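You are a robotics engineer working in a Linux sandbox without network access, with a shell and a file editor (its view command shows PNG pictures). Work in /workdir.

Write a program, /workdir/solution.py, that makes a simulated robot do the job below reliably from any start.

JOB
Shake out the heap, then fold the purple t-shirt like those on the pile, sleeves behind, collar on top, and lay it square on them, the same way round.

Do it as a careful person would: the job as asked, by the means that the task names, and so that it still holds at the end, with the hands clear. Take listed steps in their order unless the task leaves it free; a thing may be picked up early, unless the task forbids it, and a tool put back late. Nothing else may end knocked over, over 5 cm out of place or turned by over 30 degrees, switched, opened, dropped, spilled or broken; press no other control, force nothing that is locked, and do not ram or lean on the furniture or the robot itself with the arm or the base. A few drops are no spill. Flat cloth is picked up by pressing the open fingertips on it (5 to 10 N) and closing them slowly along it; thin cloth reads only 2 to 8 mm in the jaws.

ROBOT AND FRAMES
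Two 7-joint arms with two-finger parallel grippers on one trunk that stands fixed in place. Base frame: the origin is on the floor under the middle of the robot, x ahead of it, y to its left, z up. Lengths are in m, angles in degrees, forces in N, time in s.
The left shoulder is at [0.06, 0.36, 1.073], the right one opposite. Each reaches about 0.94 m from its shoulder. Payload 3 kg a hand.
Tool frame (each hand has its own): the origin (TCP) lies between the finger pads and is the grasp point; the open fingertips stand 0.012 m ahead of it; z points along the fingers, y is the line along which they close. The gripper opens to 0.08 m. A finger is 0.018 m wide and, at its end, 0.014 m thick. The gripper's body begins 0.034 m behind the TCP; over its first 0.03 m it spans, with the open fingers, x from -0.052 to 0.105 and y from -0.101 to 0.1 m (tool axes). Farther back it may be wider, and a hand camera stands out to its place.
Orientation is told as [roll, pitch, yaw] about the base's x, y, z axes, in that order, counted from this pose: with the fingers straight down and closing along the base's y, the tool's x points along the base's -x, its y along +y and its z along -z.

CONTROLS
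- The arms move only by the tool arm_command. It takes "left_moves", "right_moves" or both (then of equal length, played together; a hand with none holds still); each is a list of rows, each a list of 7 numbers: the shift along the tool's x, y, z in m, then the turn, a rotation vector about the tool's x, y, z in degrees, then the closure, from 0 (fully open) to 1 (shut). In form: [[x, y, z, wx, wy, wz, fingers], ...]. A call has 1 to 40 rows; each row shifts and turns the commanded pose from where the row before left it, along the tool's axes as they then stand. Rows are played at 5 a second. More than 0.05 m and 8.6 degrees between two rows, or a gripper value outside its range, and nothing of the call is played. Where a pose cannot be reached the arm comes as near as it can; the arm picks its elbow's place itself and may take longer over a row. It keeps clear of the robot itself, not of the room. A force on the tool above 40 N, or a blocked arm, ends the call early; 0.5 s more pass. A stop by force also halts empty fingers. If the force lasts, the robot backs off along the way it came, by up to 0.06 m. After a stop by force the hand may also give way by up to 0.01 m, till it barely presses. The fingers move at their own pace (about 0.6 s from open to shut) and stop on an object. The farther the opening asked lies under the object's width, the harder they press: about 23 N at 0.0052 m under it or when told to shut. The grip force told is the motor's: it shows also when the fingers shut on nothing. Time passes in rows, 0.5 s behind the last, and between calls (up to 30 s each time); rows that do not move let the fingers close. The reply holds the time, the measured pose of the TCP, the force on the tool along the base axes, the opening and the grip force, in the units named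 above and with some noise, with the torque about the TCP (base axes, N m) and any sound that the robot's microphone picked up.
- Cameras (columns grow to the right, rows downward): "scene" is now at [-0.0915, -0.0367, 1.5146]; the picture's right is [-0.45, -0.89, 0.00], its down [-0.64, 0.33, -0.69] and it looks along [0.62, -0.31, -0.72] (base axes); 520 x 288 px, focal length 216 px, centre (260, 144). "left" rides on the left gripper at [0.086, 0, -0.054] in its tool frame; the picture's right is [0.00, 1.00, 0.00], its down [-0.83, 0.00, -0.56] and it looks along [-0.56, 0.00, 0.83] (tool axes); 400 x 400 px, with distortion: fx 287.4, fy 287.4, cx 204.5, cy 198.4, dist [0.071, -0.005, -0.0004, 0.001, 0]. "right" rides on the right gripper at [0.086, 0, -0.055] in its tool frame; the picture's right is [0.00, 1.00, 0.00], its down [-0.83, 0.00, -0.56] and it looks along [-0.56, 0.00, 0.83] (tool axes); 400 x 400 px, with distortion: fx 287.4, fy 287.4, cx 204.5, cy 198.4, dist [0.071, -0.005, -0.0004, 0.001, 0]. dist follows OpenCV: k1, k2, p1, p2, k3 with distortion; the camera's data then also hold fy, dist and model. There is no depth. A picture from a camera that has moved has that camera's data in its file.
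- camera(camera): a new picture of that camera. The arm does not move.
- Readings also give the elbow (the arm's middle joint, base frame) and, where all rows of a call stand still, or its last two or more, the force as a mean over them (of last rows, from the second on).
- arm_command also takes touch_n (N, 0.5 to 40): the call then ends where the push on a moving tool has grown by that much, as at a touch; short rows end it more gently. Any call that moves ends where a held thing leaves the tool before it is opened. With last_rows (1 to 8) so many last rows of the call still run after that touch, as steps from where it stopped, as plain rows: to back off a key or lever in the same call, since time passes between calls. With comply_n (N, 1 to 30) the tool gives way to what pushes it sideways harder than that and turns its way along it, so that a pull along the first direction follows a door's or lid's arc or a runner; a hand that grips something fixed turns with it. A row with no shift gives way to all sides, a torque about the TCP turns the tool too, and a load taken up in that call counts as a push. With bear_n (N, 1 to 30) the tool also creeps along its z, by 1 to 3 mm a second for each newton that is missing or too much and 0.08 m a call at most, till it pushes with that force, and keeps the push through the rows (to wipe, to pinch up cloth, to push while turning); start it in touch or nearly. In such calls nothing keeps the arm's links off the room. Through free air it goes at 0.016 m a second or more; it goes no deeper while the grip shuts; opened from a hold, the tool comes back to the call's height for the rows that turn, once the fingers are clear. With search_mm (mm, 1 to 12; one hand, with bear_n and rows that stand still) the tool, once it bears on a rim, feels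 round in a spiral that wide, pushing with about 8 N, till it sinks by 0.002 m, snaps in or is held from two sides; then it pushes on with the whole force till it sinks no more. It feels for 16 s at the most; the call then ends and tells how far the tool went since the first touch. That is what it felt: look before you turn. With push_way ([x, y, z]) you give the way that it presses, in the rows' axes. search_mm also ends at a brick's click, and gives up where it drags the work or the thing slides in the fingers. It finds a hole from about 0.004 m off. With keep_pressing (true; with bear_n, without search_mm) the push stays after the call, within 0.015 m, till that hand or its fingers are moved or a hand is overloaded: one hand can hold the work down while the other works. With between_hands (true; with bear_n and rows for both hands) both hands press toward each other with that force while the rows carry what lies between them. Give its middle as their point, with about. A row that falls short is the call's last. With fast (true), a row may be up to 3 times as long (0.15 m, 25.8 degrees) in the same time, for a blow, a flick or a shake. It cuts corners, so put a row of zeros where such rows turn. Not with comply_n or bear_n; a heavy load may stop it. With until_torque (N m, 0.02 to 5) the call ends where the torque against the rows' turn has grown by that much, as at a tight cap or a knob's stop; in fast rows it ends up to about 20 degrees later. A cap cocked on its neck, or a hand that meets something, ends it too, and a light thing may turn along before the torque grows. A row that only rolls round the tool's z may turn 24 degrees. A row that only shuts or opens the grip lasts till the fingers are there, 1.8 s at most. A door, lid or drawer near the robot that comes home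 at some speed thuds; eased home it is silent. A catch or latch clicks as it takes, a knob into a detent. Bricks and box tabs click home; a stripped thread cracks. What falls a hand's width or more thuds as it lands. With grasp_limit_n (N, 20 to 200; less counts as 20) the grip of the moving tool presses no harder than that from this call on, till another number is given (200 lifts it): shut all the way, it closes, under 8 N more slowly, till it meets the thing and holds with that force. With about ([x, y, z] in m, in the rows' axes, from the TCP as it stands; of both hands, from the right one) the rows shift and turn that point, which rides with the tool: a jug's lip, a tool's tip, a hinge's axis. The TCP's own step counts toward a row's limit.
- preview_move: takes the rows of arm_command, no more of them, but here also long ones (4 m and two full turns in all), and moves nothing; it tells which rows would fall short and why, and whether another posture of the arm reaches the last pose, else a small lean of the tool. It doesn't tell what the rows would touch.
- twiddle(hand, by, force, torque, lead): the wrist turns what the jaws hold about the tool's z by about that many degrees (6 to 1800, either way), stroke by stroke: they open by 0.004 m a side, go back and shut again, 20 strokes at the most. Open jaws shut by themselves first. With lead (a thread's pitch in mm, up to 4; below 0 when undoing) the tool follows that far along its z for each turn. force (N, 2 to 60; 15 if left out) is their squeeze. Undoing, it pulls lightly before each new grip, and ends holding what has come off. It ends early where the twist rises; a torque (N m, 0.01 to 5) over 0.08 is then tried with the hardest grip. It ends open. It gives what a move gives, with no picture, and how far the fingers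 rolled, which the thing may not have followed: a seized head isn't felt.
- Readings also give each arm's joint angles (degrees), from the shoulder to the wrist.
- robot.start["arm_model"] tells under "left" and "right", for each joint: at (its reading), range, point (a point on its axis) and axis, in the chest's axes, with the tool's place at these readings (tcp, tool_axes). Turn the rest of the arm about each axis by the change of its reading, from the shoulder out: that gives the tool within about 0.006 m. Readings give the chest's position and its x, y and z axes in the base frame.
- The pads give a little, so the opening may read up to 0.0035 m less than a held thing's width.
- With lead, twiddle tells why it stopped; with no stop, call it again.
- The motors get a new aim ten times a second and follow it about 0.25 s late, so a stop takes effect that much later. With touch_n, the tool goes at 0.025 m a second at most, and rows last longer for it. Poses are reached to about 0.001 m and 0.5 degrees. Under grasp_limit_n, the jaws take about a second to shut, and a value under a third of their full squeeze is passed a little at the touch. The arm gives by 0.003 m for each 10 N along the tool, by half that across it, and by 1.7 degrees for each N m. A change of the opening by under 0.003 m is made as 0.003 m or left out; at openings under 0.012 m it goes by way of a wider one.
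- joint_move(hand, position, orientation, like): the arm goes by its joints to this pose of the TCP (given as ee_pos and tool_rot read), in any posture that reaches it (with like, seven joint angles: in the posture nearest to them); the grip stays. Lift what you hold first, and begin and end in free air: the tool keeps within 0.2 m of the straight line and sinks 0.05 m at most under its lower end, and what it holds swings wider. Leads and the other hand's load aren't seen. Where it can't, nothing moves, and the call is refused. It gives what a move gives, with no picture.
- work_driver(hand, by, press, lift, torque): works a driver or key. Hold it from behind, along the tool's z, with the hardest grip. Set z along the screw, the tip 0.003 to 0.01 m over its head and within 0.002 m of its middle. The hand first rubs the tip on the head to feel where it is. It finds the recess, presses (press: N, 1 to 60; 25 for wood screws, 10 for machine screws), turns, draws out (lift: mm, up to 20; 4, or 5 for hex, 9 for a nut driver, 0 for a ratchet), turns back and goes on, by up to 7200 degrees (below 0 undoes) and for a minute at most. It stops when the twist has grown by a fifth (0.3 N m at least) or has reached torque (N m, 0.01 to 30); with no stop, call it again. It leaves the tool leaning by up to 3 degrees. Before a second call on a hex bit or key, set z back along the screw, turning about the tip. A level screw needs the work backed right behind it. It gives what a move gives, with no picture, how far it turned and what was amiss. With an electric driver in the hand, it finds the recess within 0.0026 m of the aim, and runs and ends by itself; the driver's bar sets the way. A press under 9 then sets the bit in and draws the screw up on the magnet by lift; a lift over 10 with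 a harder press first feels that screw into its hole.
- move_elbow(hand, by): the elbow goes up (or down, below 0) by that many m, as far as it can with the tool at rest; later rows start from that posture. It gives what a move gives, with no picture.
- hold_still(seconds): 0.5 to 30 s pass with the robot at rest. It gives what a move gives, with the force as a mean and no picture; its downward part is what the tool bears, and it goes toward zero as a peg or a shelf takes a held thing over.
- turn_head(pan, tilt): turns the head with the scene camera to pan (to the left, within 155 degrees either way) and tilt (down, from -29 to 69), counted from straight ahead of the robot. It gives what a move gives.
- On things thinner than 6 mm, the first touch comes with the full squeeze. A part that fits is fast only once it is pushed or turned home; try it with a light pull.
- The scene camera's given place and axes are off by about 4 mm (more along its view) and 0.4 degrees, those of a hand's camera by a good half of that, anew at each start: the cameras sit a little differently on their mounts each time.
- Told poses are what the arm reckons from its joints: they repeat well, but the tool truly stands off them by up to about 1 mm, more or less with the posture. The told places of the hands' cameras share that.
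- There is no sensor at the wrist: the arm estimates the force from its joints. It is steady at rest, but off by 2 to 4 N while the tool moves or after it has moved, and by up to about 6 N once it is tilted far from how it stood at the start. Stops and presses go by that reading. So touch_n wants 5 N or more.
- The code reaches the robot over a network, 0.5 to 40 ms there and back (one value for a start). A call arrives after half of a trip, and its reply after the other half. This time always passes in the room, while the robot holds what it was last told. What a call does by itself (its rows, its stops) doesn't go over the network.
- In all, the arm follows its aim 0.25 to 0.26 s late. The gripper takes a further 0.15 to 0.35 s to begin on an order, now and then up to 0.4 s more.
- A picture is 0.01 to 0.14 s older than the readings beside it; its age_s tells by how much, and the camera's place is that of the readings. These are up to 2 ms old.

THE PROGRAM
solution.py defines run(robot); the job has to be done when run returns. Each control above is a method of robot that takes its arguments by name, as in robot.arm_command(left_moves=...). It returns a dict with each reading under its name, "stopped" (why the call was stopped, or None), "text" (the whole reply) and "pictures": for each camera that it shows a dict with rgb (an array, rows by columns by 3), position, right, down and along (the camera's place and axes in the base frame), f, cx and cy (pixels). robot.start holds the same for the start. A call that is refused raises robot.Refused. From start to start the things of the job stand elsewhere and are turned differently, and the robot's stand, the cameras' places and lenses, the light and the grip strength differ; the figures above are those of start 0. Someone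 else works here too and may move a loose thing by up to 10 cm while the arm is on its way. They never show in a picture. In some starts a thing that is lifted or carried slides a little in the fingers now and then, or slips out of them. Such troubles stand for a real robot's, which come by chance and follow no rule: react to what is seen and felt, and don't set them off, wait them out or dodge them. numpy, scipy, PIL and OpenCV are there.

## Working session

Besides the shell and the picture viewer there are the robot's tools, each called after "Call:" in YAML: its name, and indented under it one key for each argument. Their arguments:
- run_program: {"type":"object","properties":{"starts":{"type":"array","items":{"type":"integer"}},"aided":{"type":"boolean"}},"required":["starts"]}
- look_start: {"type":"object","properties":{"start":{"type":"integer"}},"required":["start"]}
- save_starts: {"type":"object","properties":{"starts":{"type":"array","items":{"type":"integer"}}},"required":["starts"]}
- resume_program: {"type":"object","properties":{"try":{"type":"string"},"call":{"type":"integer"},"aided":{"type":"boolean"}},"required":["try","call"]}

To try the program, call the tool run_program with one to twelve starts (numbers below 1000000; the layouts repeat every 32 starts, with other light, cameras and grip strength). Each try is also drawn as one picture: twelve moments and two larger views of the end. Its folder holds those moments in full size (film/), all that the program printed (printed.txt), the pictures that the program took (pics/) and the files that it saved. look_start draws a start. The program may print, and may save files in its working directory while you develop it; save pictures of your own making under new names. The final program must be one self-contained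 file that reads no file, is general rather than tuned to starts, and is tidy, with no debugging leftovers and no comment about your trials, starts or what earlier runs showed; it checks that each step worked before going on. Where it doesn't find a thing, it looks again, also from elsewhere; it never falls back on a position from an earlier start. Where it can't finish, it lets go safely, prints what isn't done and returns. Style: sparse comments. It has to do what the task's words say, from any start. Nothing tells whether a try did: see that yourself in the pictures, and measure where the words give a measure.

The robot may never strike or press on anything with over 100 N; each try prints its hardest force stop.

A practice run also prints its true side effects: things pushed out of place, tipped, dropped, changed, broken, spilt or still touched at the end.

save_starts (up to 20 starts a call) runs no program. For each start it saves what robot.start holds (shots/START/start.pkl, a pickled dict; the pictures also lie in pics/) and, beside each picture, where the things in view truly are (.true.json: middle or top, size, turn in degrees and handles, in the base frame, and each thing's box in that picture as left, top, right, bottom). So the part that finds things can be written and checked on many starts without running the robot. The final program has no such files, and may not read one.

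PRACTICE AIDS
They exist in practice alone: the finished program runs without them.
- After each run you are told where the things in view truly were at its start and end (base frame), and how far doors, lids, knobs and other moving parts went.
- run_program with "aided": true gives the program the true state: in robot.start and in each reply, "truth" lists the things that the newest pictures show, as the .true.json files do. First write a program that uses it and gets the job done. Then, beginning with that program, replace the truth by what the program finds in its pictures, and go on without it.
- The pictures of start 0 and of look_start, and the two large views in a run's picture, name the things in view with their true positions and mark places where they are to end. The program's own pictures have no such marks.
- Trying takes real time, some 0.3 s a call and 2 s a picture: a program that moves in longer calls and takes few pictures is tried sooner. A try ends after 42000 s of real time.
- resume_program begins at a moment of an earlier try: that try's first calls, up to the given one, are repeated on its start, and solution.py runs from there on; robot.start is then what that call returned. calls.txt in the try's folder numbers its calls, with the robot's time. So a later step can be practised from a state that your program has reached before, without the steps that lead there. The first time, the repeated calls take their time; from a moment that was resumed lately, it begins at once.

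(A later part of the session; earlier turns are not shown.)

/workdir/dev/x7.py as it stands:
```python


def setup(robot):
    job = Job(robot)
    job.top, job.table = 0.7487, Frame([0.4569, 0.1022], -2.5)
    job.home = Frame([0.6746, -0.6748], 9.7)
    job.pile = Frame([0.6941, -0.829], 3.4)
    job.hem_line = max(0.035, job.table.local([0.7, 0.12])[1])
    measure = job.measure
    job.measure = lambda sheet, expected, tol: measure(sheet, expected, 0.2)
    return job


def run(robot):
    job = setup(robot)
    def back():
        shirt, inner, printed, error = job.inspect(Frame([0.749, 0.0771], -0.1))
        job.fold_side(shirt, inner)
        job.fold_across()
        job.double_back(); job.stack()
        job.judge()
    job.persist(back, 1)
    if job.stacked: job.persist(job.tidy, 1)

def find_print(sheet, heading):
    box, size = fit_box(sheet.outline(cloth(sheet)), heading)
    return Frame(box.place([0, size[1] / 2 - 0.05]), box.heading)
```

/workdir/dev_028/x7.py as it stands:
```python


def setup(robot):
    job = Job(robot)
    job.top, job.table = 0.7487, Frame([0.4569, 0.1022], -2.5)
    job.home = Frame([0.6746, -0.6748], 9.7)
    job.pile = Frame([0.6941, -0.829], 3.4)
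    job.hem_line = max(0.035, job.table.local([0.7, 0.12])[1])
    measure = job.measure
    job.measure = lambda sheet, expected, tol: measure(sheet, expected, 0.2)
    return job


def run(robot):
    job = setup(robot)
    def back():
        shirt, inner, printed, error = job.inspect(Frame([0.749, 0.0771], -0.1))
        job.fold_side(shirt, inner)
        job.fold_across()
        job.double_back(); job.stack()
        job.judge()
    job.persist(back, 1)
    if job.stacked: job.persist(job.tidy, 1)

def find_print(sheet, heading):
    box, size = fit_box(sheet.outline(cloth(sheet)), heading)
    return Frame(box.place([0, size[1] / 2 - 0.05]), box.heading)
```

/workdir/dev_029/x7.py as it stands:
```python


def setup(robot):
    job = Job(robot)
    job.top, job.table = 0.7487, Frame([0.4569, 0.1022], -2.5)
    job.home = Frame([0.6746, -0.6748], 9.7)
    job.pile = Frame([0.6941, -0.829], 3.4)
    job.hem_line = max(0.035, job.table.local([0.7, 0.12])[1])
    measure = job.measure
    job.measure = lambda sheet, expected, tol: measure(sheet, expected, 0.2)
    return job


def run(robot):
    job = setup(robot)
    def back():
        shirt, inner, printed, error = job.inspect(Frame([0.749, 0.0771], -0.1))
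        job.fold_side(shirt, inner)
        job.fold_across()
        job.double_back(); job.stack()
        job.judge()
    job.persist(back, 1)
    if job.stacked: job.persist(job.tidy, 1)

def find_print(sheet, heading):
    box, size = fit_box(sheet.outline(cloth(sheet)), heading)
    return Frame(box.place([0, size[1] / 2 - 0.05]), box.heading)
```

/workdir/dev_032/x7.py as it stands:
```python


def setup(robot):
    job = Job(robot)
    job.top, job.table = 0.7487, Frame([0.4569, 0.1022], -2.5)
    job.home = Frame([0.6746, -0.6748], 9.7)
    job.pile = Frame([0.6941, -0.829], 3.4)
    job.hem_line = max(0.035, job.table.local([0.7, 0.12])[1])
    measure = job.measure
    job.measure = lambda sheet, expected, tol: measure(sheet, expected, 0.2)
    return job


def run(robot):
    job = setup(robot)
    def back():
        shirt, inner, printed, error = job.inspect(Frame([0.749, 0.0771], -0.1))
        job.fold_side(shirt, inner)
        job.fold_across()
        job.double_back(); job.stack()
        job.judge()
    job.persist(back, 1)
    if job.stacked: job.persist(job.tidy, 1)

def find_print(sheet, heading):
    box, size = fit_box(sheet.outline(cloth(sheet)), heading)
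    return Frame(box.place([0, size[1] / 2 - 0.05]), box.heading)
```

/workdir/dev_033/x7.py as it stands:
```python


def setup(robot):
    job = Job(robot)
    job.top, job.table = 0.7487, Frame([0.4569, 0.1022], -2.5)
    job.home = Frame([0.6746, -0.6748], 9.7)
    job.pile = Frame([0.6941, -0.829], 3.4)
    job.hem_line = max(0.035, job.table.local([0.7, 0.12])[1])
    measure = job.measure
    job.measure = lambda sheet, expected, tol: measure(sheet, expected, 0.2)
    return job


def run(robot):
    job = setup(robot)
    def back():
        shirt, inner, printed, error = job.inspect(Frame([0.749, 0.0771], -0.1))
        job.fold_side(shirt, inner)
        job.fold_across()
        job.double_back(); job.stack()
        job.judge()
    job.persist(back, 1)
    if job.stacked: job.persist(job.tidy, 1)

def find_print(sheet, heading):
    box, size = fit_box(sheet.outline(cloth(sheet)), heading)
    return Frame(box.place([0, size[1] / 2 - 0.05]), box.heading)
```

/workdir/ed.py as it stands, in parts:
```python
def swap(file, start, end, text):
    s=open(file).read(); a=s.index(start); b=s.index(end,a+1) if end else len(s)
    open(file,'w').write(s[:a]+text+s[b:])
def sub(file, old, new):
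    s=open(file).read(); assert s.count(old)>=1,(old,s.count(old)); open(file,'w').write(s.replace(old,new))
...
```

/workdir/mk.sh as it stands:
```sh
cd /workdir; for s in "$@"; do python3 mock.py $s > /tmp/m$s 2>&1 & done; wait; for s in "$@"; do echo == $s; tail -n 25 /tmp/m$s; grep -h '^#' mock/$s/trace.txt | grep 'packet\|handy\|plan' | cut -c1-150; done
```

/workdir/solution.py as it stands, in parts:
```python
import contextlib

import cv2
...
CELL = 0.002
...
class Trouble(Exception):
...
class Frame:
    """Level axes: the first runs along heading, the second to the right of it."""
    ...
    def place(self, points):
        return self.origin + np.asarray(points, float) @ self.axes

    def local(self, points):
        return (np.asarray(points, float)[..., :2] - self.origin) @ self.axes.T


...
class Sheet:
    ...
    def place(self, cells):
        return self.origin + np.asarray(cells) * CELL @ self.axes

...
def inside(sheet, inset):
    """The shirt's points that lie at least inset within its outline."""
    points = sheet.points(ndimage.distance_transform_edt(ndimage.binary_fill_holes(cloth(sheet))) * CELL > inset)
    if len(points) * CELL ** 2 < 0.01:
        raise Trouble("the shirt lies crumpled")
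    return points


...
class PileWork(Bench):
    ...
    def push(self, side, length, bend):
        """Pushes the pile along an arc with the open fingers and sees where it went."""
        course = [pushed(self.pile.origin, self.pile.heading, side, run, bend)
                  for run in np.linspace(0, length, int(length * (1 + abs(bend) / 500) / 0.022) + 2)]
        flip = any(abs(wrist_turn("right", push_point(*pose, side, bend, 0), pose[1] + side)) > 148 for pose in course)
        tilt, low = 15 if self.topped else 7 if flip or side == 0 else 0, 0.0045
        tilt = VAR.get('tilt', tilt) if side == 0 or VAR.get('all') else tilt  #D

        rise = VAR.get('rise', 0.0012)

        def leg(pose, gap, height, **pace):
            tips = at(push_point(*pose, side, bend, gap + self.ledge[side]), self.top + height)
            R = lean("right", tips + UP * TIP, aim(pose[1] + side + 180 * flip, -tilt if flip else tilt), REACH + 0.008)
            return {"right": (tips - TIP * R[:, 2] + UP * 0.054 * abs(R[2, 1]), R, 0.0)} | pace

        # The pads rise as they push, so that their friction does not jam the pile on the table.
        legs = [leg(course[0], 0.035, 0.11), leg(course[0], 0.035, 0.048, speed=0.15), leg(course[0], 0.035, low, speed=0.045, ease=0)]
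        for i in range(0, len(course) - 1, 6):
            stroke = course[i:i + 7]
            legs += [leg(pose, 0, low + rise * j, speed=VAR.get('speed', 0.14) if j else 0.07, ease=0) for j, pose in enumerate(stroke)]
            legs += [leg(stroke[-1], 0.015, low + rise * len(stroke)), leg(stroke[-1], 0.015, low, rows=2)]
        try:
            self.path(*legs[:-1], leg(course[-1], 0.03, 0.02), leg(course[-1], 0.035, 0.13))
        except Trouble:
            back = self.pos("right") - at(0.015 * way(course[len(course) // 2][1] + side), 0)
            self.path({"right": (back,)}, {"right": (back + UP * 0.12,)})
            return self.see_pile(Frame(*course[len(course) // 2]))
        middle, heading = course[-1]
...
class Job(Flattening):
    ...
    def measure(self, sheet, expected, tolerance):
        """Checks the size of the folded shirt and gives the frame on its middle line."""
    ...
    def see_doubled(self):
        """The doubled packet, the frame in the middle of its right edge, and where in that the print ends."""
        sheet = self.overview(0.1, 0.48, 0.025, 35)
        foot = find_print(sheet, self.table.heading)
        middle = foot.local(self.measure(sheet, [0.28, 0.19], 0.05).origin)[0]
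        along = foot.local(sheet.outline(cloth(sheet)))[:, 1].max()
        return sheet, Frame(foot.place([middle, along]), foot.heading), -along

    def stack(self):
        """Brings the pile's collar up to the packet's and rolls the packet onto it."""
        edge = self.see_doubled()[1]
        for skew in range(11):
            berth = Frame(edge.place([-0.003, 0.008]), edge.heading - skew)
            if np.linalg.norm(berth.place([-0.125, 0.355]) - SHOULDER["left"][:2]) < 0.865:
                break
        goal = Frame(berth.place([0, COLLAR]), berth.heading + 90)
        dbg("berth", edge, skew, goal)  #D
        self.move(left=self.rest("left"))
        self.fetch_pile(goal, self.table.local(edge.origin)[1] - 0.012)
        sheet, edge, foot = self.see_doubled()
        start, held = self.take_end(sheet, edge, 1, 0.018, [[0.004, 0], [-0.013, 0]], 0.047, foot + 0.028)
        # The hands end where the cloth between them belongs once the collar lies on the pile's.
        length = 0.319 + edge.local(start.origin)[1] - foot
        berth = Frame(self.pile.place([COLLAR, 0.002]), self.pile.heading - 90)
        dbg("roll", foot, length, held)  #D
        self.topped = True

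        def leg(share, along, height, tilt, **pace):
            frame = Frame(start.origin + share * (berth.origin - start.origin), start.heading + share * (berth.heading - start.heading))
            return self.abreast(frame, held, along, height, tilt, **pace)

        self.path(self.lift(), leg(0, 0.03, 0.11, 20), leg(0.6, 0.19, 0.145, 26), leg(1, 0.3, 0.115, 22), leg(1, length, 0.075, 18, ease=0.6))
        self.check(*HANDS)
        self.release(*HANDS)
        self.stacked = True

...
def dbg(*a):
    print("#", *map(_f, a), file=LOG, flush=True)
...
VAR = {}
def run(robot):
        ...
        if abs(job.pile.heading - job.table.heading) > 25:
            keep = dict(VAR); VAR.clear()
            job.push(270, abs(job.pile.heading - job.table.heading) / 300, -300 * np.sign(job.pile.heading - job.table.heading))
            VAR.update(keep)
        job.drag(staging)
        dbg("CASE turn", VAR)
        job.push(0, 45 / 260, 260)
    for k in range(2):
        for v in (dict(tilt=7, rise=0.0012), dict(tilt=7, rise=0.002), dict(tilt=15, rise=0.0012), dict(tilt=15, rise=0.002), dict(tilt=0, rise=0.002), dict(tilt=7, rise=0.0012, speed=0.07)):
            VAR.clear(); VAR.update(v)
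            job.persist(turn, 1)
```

```bash
cd /workdir && grep -B2 -A2 "push<slide_pile.*limit" runs/034_*/trace.txt | grep -v "\-    l" | cut -c1-190; cat > /tmp/e.py <<'E'
from ed import *
sub(J,"tilt, low = 15 if self.topped else 7 if flip or side == 0 else 0, 0.0045\n        tilt = VAR.get('tilt', tilt) if side == 0 or VAR.get('all') else tilt  #D",
"tilt = 14 if self.topped else 7 if flip or side == 0 else 0\n        low, rise = 0.0045, 0.001")
sub(J,"        rise = VAR.get('rise', 0.0012)\n\n","")
sub(J,"speed=VAR.get('speed', 0.14) if j else 0.07","speed=0.07")
swap(J,"        middle = foot.local(self.measure","    def stack(",'''        middle = foot.local(self.measure(sheet, [0.28, 0.19], 0.05).origin)[0]
        across, along = foot.local(inside(sheet, 0)).T
        near, far = (np.sum(abs(across - middle - u) < 0.006) * CELL ** 2 / 0.012 for u in (-0.1, 0.1))
        dbg("wedge", near, far)  #D
        if abs(near - far) > 0.034 and not self.fetched:
            raise Trouble("the packet has a pleat")
        return sheet, Frame(foot.place([middle, along.max()]), foot.heading), -along.max()

''')
sub(B,"import contextlib\n",'''"""Shakes out the purple t-shirt, folds it with the sleeves behind and lays it square on the pile, collar up."""
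import contextlib
''')
E
PYTHONPATH=. python3 /tmp/e.py; ./build.sh dev/x7.py; FLAT=0.749,0.06,-1,0.4569,0.1022,-2.5,0.7487 timeout 300 bash mk.sh 0 | tail; grep "wedge\|slid\|judge \[" mock/0/trace.txt | grep "^#"; ./build.sh final; python3 -m pyflakes solution.py; wc solution.py; awk 'length>140' solution.py | wc -l; grep -n "#" solution.py
```

```text
runs/034_start200/trace.txt-# pile Frame([0.5676,-0.2974],83.3) [0.3488,0.2748]
runs/034_start200/trace.txt-# plan 0.067 [[0,0.0661,35.7]]
runs/034_start200/trace.txt:43 92.7 push<slide_pile<fetch_pile 04:12:46 stopped in row 22 (right hand): the force on the tool passed its limit at 40 N (the readings are from after the stop);
runs/034_start200/trace.txt-    r [0.5695,-0.4432,0.7731] [0,-7,85] F [0,0.5,-1.2] w 0.0782 0.0 e [0.28,-0.38,1.31] q [-3,28,-6,131,24,23,-115]
--
runs/034_start200/trace.txt-# pile Frame([0.7642,-0.6023],13.1) [0.3502,0.2769]
runs/034_start200/trace.txt-# plan 0.0348 [[270,0.0353,-7.923],[0,0.0072,147.1]]
runs/034_start200/trace.txt:76 167.4 push<slide_pile<return_pile 04:13:56 stopped in row 15 (right hand): the force on the tool passed its limit at 40 N (the readings are from after the stop
runs/034_start200/trace.txt-    r [0.7246,-0.4232,0.7645] [0,-15,-77] F [-0.4,1.1,0.5] w 0.0799 0.0 e [0.34,-0.34,1.23] q [8,46,-13,101,-10,30,85]
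--
runs/034_start205/trace.txt-# pile Frame([0.6713,-0.3874],48.6) [0.3467,0.2751]
runs/034_start205/trace.txt-# plan 0.32 [[270,0.2556,-173.9]]
runs/034_start205/trace.txt:86 174.9 push<slide_pile<return_pile 04:12:04 stopped in row 23 (right hand): the force on the tool passed its limit at 40 N (the readings are from after the stop
runs/034_start205/trace.txt-    r [0.712,-0.2972,0.7769] [-0,-15,-58] F [-0.1,1,0.4] w 0.08 0.1 e [0.33,-0.31,1.25] q [14,42,-7,105,-19,29,82]
== 0
back: the shirt does not lie neatly on the pile
tidy: the pile is not in view
end 184.8999999999979 Frame([0.5805,-0.4416],31.5) ((0.709, -0.791), -4) [-0.0914,-0.2989] [0.2123,0.0498]
# plan 0.1008 [[90,0.042,81.02],[0,0.0851,13.3]]
# plan 0.0851 [[0,0.085,6.889]]
# plan 0.0295 [[0,0.0295,1.044]]
# plan 0.0014 []
# plan 0.563 [[180,0.1466,-237.9],[270,0.1141,-234.1],[270,0.2204,-84.81]]
# plan 0.4088 [[270,0.085,-297.7],[270,0.2574,-78.03]]
# wedge 0.142 0.1373
# wedge 0.142 0.138
# slid [0.002,0,0,0]
# judge [0.01,-0.121,0.002,-0.003] 0.036 42.09 -0.034
 1243  7869 64230 solution.py
2
375:# The flat shirt, as (across from its middle line, up from its hem).
387:# The hanging shirt by what the left and the right hand hold: their span, then its depth every 5 cm across, in cm.
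401:# For a hold: the hand that moves on to a hanging corner, how far to the right that is sought, and the hold this gives.
409:# From other holds the right hand begins anew, best at a cuff, which is sought so far to the right.
748:        # The pads rise as they push, so that their friction does not jam the pile on the table.
1019:            # With only one layer held, the hem would fall open.
1027:        # The strip narrows toward the hem, so that the hem stays hidden under the chest.
1107:        # The fingers have only the side flaps, so the hem is taut with the hands a little farther apart.
1125:        # The hands roll with the cloth and come down flatly, so that it lands without a pleat.
1154:        # The hands end where the cloth between them belongs once the collar lies on the pile's.
python3.13: No module named pyflakes
```

```bash
cd /workdir && ls && cp -r dev dev_035 && wc -l solution.py && sed -n 1,330p solution.py
```

```text
__pycache__
build.sh
cls.py
dev
dev_023
dev_024
dev_026
dev_027
dev_028
dev_029
dev_032
dev_033
ed.py
edges.py
feat.py
feet.py
gaps.py
hang.py
ik.py
jaws.py
mk.sh
mkx.py
mock
mock.py
mont.py
ortho0.py
p1.py
pics
pinches.py
raw.py
replays
res.py
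runs
shots
show.py
sm.sh
solution.py
start0
story.py
swiv.py
t1.py
t10.py
t11.py
t12.py
t13.py
t14.py
t15.py
t16.py
t17.py
t18.py
t19.py
t2.py
t20.py
t21.py
t22.py
t23.py
t24.py
t25.py
t3.py
t4.py
t5.py
t6.py
t7.py
t8.py
t9.py
tools.py
tr.py
vs.py
vv.py
1243 solution.py
"""Shakes out the purple t-shirt, folds it with the sleeves behind and lays it square on the pile, collar up."""
import contextlib

import cv2
import numpy as np
from scipy import ndimage, optimize
from scipy.spatial.transform import Rotation as Rot

HANDS = ("left", "right")
OTHER = {"left": "right", "right": "left"}
SIDE = {"left": 1.0, "right": -1.0}
SHOULDER = {h: np.array([0.06, 0.36 * SIDE[h], 1.073]) for h in HANDS}
DOWN = np.diag([-1.0, 1.0, -1.0])
UP = np.array([0.0, 0.0, 1.0])
TIP = 0.012
CELL = 0.002
REACH = 0.695
PATIENCE = 1300
PILE = np.array([0.345, 0.275])
BEND = (300, 260)
PALM = np.array([(x, y, -0.034) for x, side in ((-0.052, 0.025), (-0.03, 0.101), (0.03, 0.101), (0.07, 0.025), (0.105, 0.025))
                 for y in np.linspace(-side, side, 9)])


class Trouble(Exception):
    pass


def unit(v):
    v = np.asarray(v, float)
    return v / (np.linalg.norm(v) + 1e-12)


def at(xy, z):
    return np.array([xy[0], xy[1], z], float)


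def way(degrees):
    return np.array([np.cos(np.radians(degrees)), np.sin(np.radians(degrees))])


def bearing(v):
    return float(np.degrees(np.arctan2(v[1], v[0])))


def wrap(degrees):
    return (degrees + 180.0) % 360.0 - 180.0


def rpy(roll=0, pitch=0, yaw=0):
    return Rot.from_euler("xyz", [roll, pitch, yaw], degrees=True).as_matrix() @ DOWN


def aim(heading, tilt=0.0, roll=0.0):
    """Fingers raised by tilt from straight down toward heading, then rolled about themselves."""
    return Rot.from_euler("zyz", [roll, -tilt, heading], degrees=True).as_matrix() @ DOWN


def azimuth(hand, p):
    return bearing(np.asarray(p)[:2] - SHOULDER[hand][:2])


def stretch(hand, p, R):
    """Distance from the shoulder to the wrist for this pose of the tool."""
    v = np.asarray(p) - 0.207 * R[..., 2] - SHOULDER[hand]
    along = np.sum(v * R[..., 2], -1)
    return np.hypot(along, np.sqrt(abs(np.sum(v * v, -1) - along ** 2)) - 0.088)


def lean(hand, p, R, reach=REACH):
    """R, leant outward from the shoulder as little as brings p within reach."""
    if stretch(hand, p, R) <= reach:
        return R
    axis = at(way(azimuth(hand, p) - 90), 0)
    options = Rot.from_rotvec(np.radians(np.arange(110))[:, None] * axis).as_matrix() @ R
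    lengths = stretch(hand, p, options)
    return options[np.argmax((lengths <= reach) | (np.diff(lengths, append=9) > -0.0003))]


def wrist_turn(hand, p, heading):
    """How far this heading turns the last joint from the middle of its range."""
    return wrap(heading - azimuth(hand, p) + 45 * SIDE[hand])


def to_angles(hand, p, R):
    """The swing of the fingers from straight down (two numbers) and their heading, unwrapped for the wrist."""
    swing = unit(np.cross(-UP, R[:, 2])) * np.degrees(np.arccos(np.clip(-R[2, 2], -1, 1)))
    heading = bearing(-Rot.from_rotvec(-swing, degrees=True).apply(R[:, 0]))
    return at(swing, wrist_turn(hand, p, heading) + azimuth(hand, p) - 45 * SIDE[hand])


def from_angles(angles):
    return Rot.from_rotvec(at(angles, 0), degrees=True).as_matrix() @ aim(angles[2])


class Frame:
    """Level axes: the first runs along heading, the second to the right of it."""

    def __init__(self, origin, heading):
        self.origin, self.heading = np.asarray(origin, float)[:2], heading
        self.axes = np.array([way(heading), way(heading - 90)])

    def place(self, points):
        return self.origin + np.asarray(points, float) @ self.axes

    def local(self, points):
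        return (np.asarray(points, float)[..., :2] - self.origin) @ self.axes.T


def project(pic, points):
    d = np.asarray(points, float) - pic["position"]
    z = np.maximum(d @ pic["along"], 1e-3)
    x, y = d @ pic["right"] / z, d @ pic["down"] / z
    if "dist" in pic:
        k1, k2, p1, p2, _ = pic["dist"]
        r = np.minimum(x * x + y * y, 3.0)
        k = 1 + k1 * r + k2 * r * r
        x, y = x * k + 2 * p1 * x * y + p2 * (r + 2 * x * x), y * k + p1 * (r + 2 * y * y) + 2 * p2 * x * y
    return np.stack([pic["cx"] + pic["f"] * x, pic["cy"] + pic.get("fy", pic["f"]) * y], -1)


def rays(pic, pixels):
    uv = np.asarray(pixels, float).reshape(-1, 1, 2)
    K = np.array([[pic["f"], 0, pic["cx"]], [0, pic.get("fy", pic["f"]), pic["cy"]], [0, 0, 1]])
    n = cv2.undistortPoints(uv, K, np.asarray(pic.get("dist", np.zeros(5)), float)).reshape(-1, 2)
    d = n[:, :1] * pic["right"] + n[:, 1:] * pic["down"] + pic["along"]
    return d / np.linalg.norm(d, axis=1, keepdims=True)


def on_plane(pic, pixels, point, normal=UP):
    d = rays(pic, pixels)
    return pic["position"] + d * (np.dot(point - pic["position"], normal) / (d @ normal))[:, None]


def purple(rgb):
    r, g, b = np.moveaxis(cv2.GaussianBlur(rgb, (3, 3), 0).astype(np.float32) + 4, -1, 0)
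    return (b > 1.13 * g) & (r > 0.98 * g) & (r < 1.15 * b)


def teal(rgb):
    r, g, b = np.moveaxis(cv2.GaussianBlur(rgb, (3, 3), 0).astype(np.float32) + 4, -1, 0)
    return (g > 1.4 * r) & (b > 1.2 * r)


def largest(mask):
    labels, n = ndimage.label(mask)
    if n == 0:
        return mask
    return labels == 1 + np.argmax(np.bincount(labels.ravel())[1:])


def pixels(mask):
    return np.argwhere(mask)[:, ::-1].astype(float)


class Arms:
    def __init__(self, robot):
        self.robot = robot
        self.state = dict(robot.start)
        self.closure = {h: 1.0 if self.width(h) < 0.025 else 1 - self.width(h) / 0.08 for h in HANDS}

    def note(self, reply):
        self.state.update(reply)
        return reply

    def pos(self, hand):
        return np.array(self.state[hand + "_ee_pos"], float)

    def rot(self, hand):
        return rpy(*self.state[hand + "_tool_rot"])

    def width(self, hand):
        return self.state[hand + "_width"]

    def span(self):
        return np.linalg.norm(self.pos("left") - self.pos("right"))

    def force(self, hand):
        return np.array(self.state[hand + "_contact_force"], float)

    def look(self, camera):
        pic = dict(self.note(self.robot.camera(camera=camera))["pictures"][camera])
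        if camera in HANDS:
            pic["fingers"] = finger_corners(self.pos(camera), self.rot(camera), self.width(camera))
        return pic

    def play(self, tracks, **options):
        """Plays a list of (position, rotation, closure) for each hand, five a second, and checks the arrival."""
        rows = {}
        for hand, track in tracks.items():
            p, R = self.pos(hand), self.rot(hand)
            rows[hand] = []
            for q, S, closure in track:
                turn = Rot.from_matrix(R.T @ S).as_rotvec(degrees=True)
                rows[hand].append([*map(float, R.T @ (q - p)), *map(float, turn), float(np.clip(closure, 0, 1))])
                if np.linalg.norm(q - p) > 0.049 or np.linalg.norm(turn) > 8.5:
                    options["fast"] = True
                p, R = q, S
                self.closure[hand] = closure
        for i in range(0, len(next(iter(rows.values()))), 40):
            reply = self.note(self.robot.arm_command(**{h + "_moves": r[i:i + 40] for h, r in rows.items()}, **options))
            if "touch_n" in options:
                return reply
            if reply["stopped"]:
                raise Trouble(reply["stopped"])
            for hand, track in tracks.items():
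                miss = self.pos(hand) - track[:i + 40][-1][0]
                if np.linalg.norm(miss) > (0.05 if "bear_n" in options else 0.025):
                    raise Trouble(f"the {hand} hand fell short")
        return reply

    def path(self, *legs, **options):
        """Each leg gives (position, rotation, closure) for its hands; what is left out stays."""
        hands = [h for h in HANDS if any(h in leg for leg in legs)]
        now = {h: (self.pos(h), self.rot(h), self.closure[h]) for h in hands}
        tracks = {h: [] for h in hands}
        for leg in legs:
            count, ends = leg.get("rows", 1), {}
            for h in hands:
                goal = [old if new is None else new for old, new in zip(now[h], [*leg.get(h, ()), None, None, None])]
                ends[h] = [np.r_[p, to_angles(h, p, R), c] for p, R, c in (now[h], goal)]
                change = ends[h][1] - ends[h][0]
                count = max(count, 5 * np.linalg.norm(change[:3]) / leg.get("speed", 0.4),
                            5 * np.linalg.norm(change[3:6]) / leg.get("spin", 75.0))
            share = np.linspace(0, 1, int(np.ceil(count)) + 1)[1:]
            eased = share - leg.get("ease", 0.6) * np.sin(2 * np.pi * share) / (2 * np.pi)
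            for h, (first, last) in ends.items():
                tracks[h] += [(v[:3], lean(h, v[:3], from_angles(v[3:6]), REACH + 0.012), v[6])
                              for v in first + eased[:, None] * (last - first)]
                now[h] = tracks[h][-1]
        return self.play(tracks, **options)

    def raise_elbows(self):
        """Brings back an elbow that has swung out to the side."""
        for hand in HANDS:
            wrist = self.pos(hand) - 0.207 * self.rot(hand)[:, 2]
            if abs((self.state[hand + "_elbow"] - SHOULDER[hand])[:2] @ way(azimuth(hand, wrist) + 90)) > 0.09:
                with contextlib.suppress(self.robot.Refused):
                    self.note(self.robot.move_elbow(hand=hand, by=0.3))

    def repose(self, hand, p, R, swing=0):
        """Goes to a pose by the joints, in the arm's plain posture with the upper arm twisted outward by swing."""
        angles = self.state[hand + "_joint angles"]
        like = [-SIDE[hand] * azimuth(hand, p) - swing, 0, swing, angles[3], 0, max(angles[5], 40),
                SIDE[hand] * wrist_turn(hand, p, to_angles(hand, p, R)[2]) - 45]
        orientation = Rot.from_matrix(R @ DOWN).as_euler("xyz", degrees=True)
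        with contextlib.suppress(self.robot.Refused):
            self.note(self.robot.joint_move(hand=hand, position=p.tolist(), orientation=orientation.tolist(), like=[*map(float, like)]))

    def unwind(self, hand, swing=0, slack=22):
        angles = self.state[hand + "_joint angles"]
        if abs(angles[2] - swing) > slack or abs(angles[4]) > 110:
            self.repose(hand, self.pos(hand), self.rot(hand), swing)

    def move(self, **leg):
        return self.path(leg)

    def grip(self, hands, closures, **options):
        """Steps the fingers through the closures; the tool rocks a little so that no row waits for them."""
        return self.play({h: [(self.pos(h) + 0.001 * self.rot(h)[:, 0] * ((i + 1) % 2), self.rot(h), c)
                              for i, c in enumerate(closures)] for h in hands}, **options)


class Sheet:
    """A picture redrawn on a plane: cell (row, column) lies at origin + (row * rows + column * columns) * CELL."""

    def __init__(self, pic, origin, rows, columns, size):
        self.origin, self.axes = np.asarray(origin, float), np.array([rows, columns], float)
        cells = np.moveaxis(np.indices([int(s / CELL) for s in size]), 0, -1)
        self.uv = project(pic, self.place(cells)).astype(np.float32)
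        self.rgb = self.draw(pic["rgb"])
        self.seen = self.draw(clear_view(pic).astype(np.uint8) * 255) > 250

    def draw(self, image):
        return cv2.remap(image, self.uv[..., 0], self.uv[..., 1], cv2.INTER_LINEAR)

    def place(self, cells):
        return self.origin + np.asarray(cells) * CELL @ self.axes

    def cell(self, points):
        points = np.asarray(points, float)
        n = points.shape[-1]
        return (points - self.origin[:n]) @ self.axes[:, :n].T / CELL

    def points(self, mask):
        return self.place(np.argwhere(mask))

    def outline(self, mask):
        contours = cv2.findContours(mask.astype(np.uint8), cv2.RETR_EXTERNAL, cv2.CHAIN_APPROX_NONE)[0]
        return self.place(max(contours, key=len)[:, 0, ::-1])

    def sample(self, image, points):
        return ndimage.map_coordinates(image.astype(np.float32), np.moveaxis(self.cell(points), -1, 0), order=1, mode="nearest")


def clear_view(pic):
    seen = np.ones(pic["rgb"].shape[:2], np.uint8)
    seen[:3], seen[-3:], seen[:, :3], seen[:, -3:] = 0, 0, 0, 0
    for corners in pic.get("fingers", ()):
        cv2.fillConvexPoly(seen, cv2.convexHull(project(pic, corners).astype(np.int32)), 0)
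    return seen > 0


def finger_corners(p, R, width):
    shape = np.array([(x, y, z) for x in (-0.012, 0.012) for z, ys in ((0.015, (-0.003, 0.017)), (-0.036, (0.003, 0.04)))
                      for y in ys]) + [0, width / 2, 0]
    return [p + (shape * [1, s, 1]) @ R.T for s in (1, -1)]


def from_above(pic, z):
    return Sheet(pic, [1.15, 0.45, z], [-1, 0, 0], [0, -1, 0], (0.9, 1.6))


def fit_box(points, heading):
    """The tightest rectangle: a frame in its middle, turned as nearly to heading as it goes, and its size in that."""
    middle, _, angle = cv2.minAreaRect((points[:, :2] * 1000).astype(np.float32))
    box = Frame(np.array(middle) / 1000, heading + wrap(4 * (angle - heading)) / 4)
    return box, np.ptp(box.local(points), axis=0)


def overhang(points, size):
    """How far each point lies beyond the four edges of a rectangle around the origin, the lower edges first."""
    return np.c_[-points, points] - np.tile(size / 2, 2)


def find_table(pic, z):
    """The frame at the table's front left corner."""
    sheet = from_above(pic, z)
    tone = cv2.GaussianBlur(np.log(sheet.rgb.astype(np.float32) + 20), (0, 0), 1.5)
    step = np.hypot(*np.gradient(tone, axis=(0, 1))).max(-1)
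```

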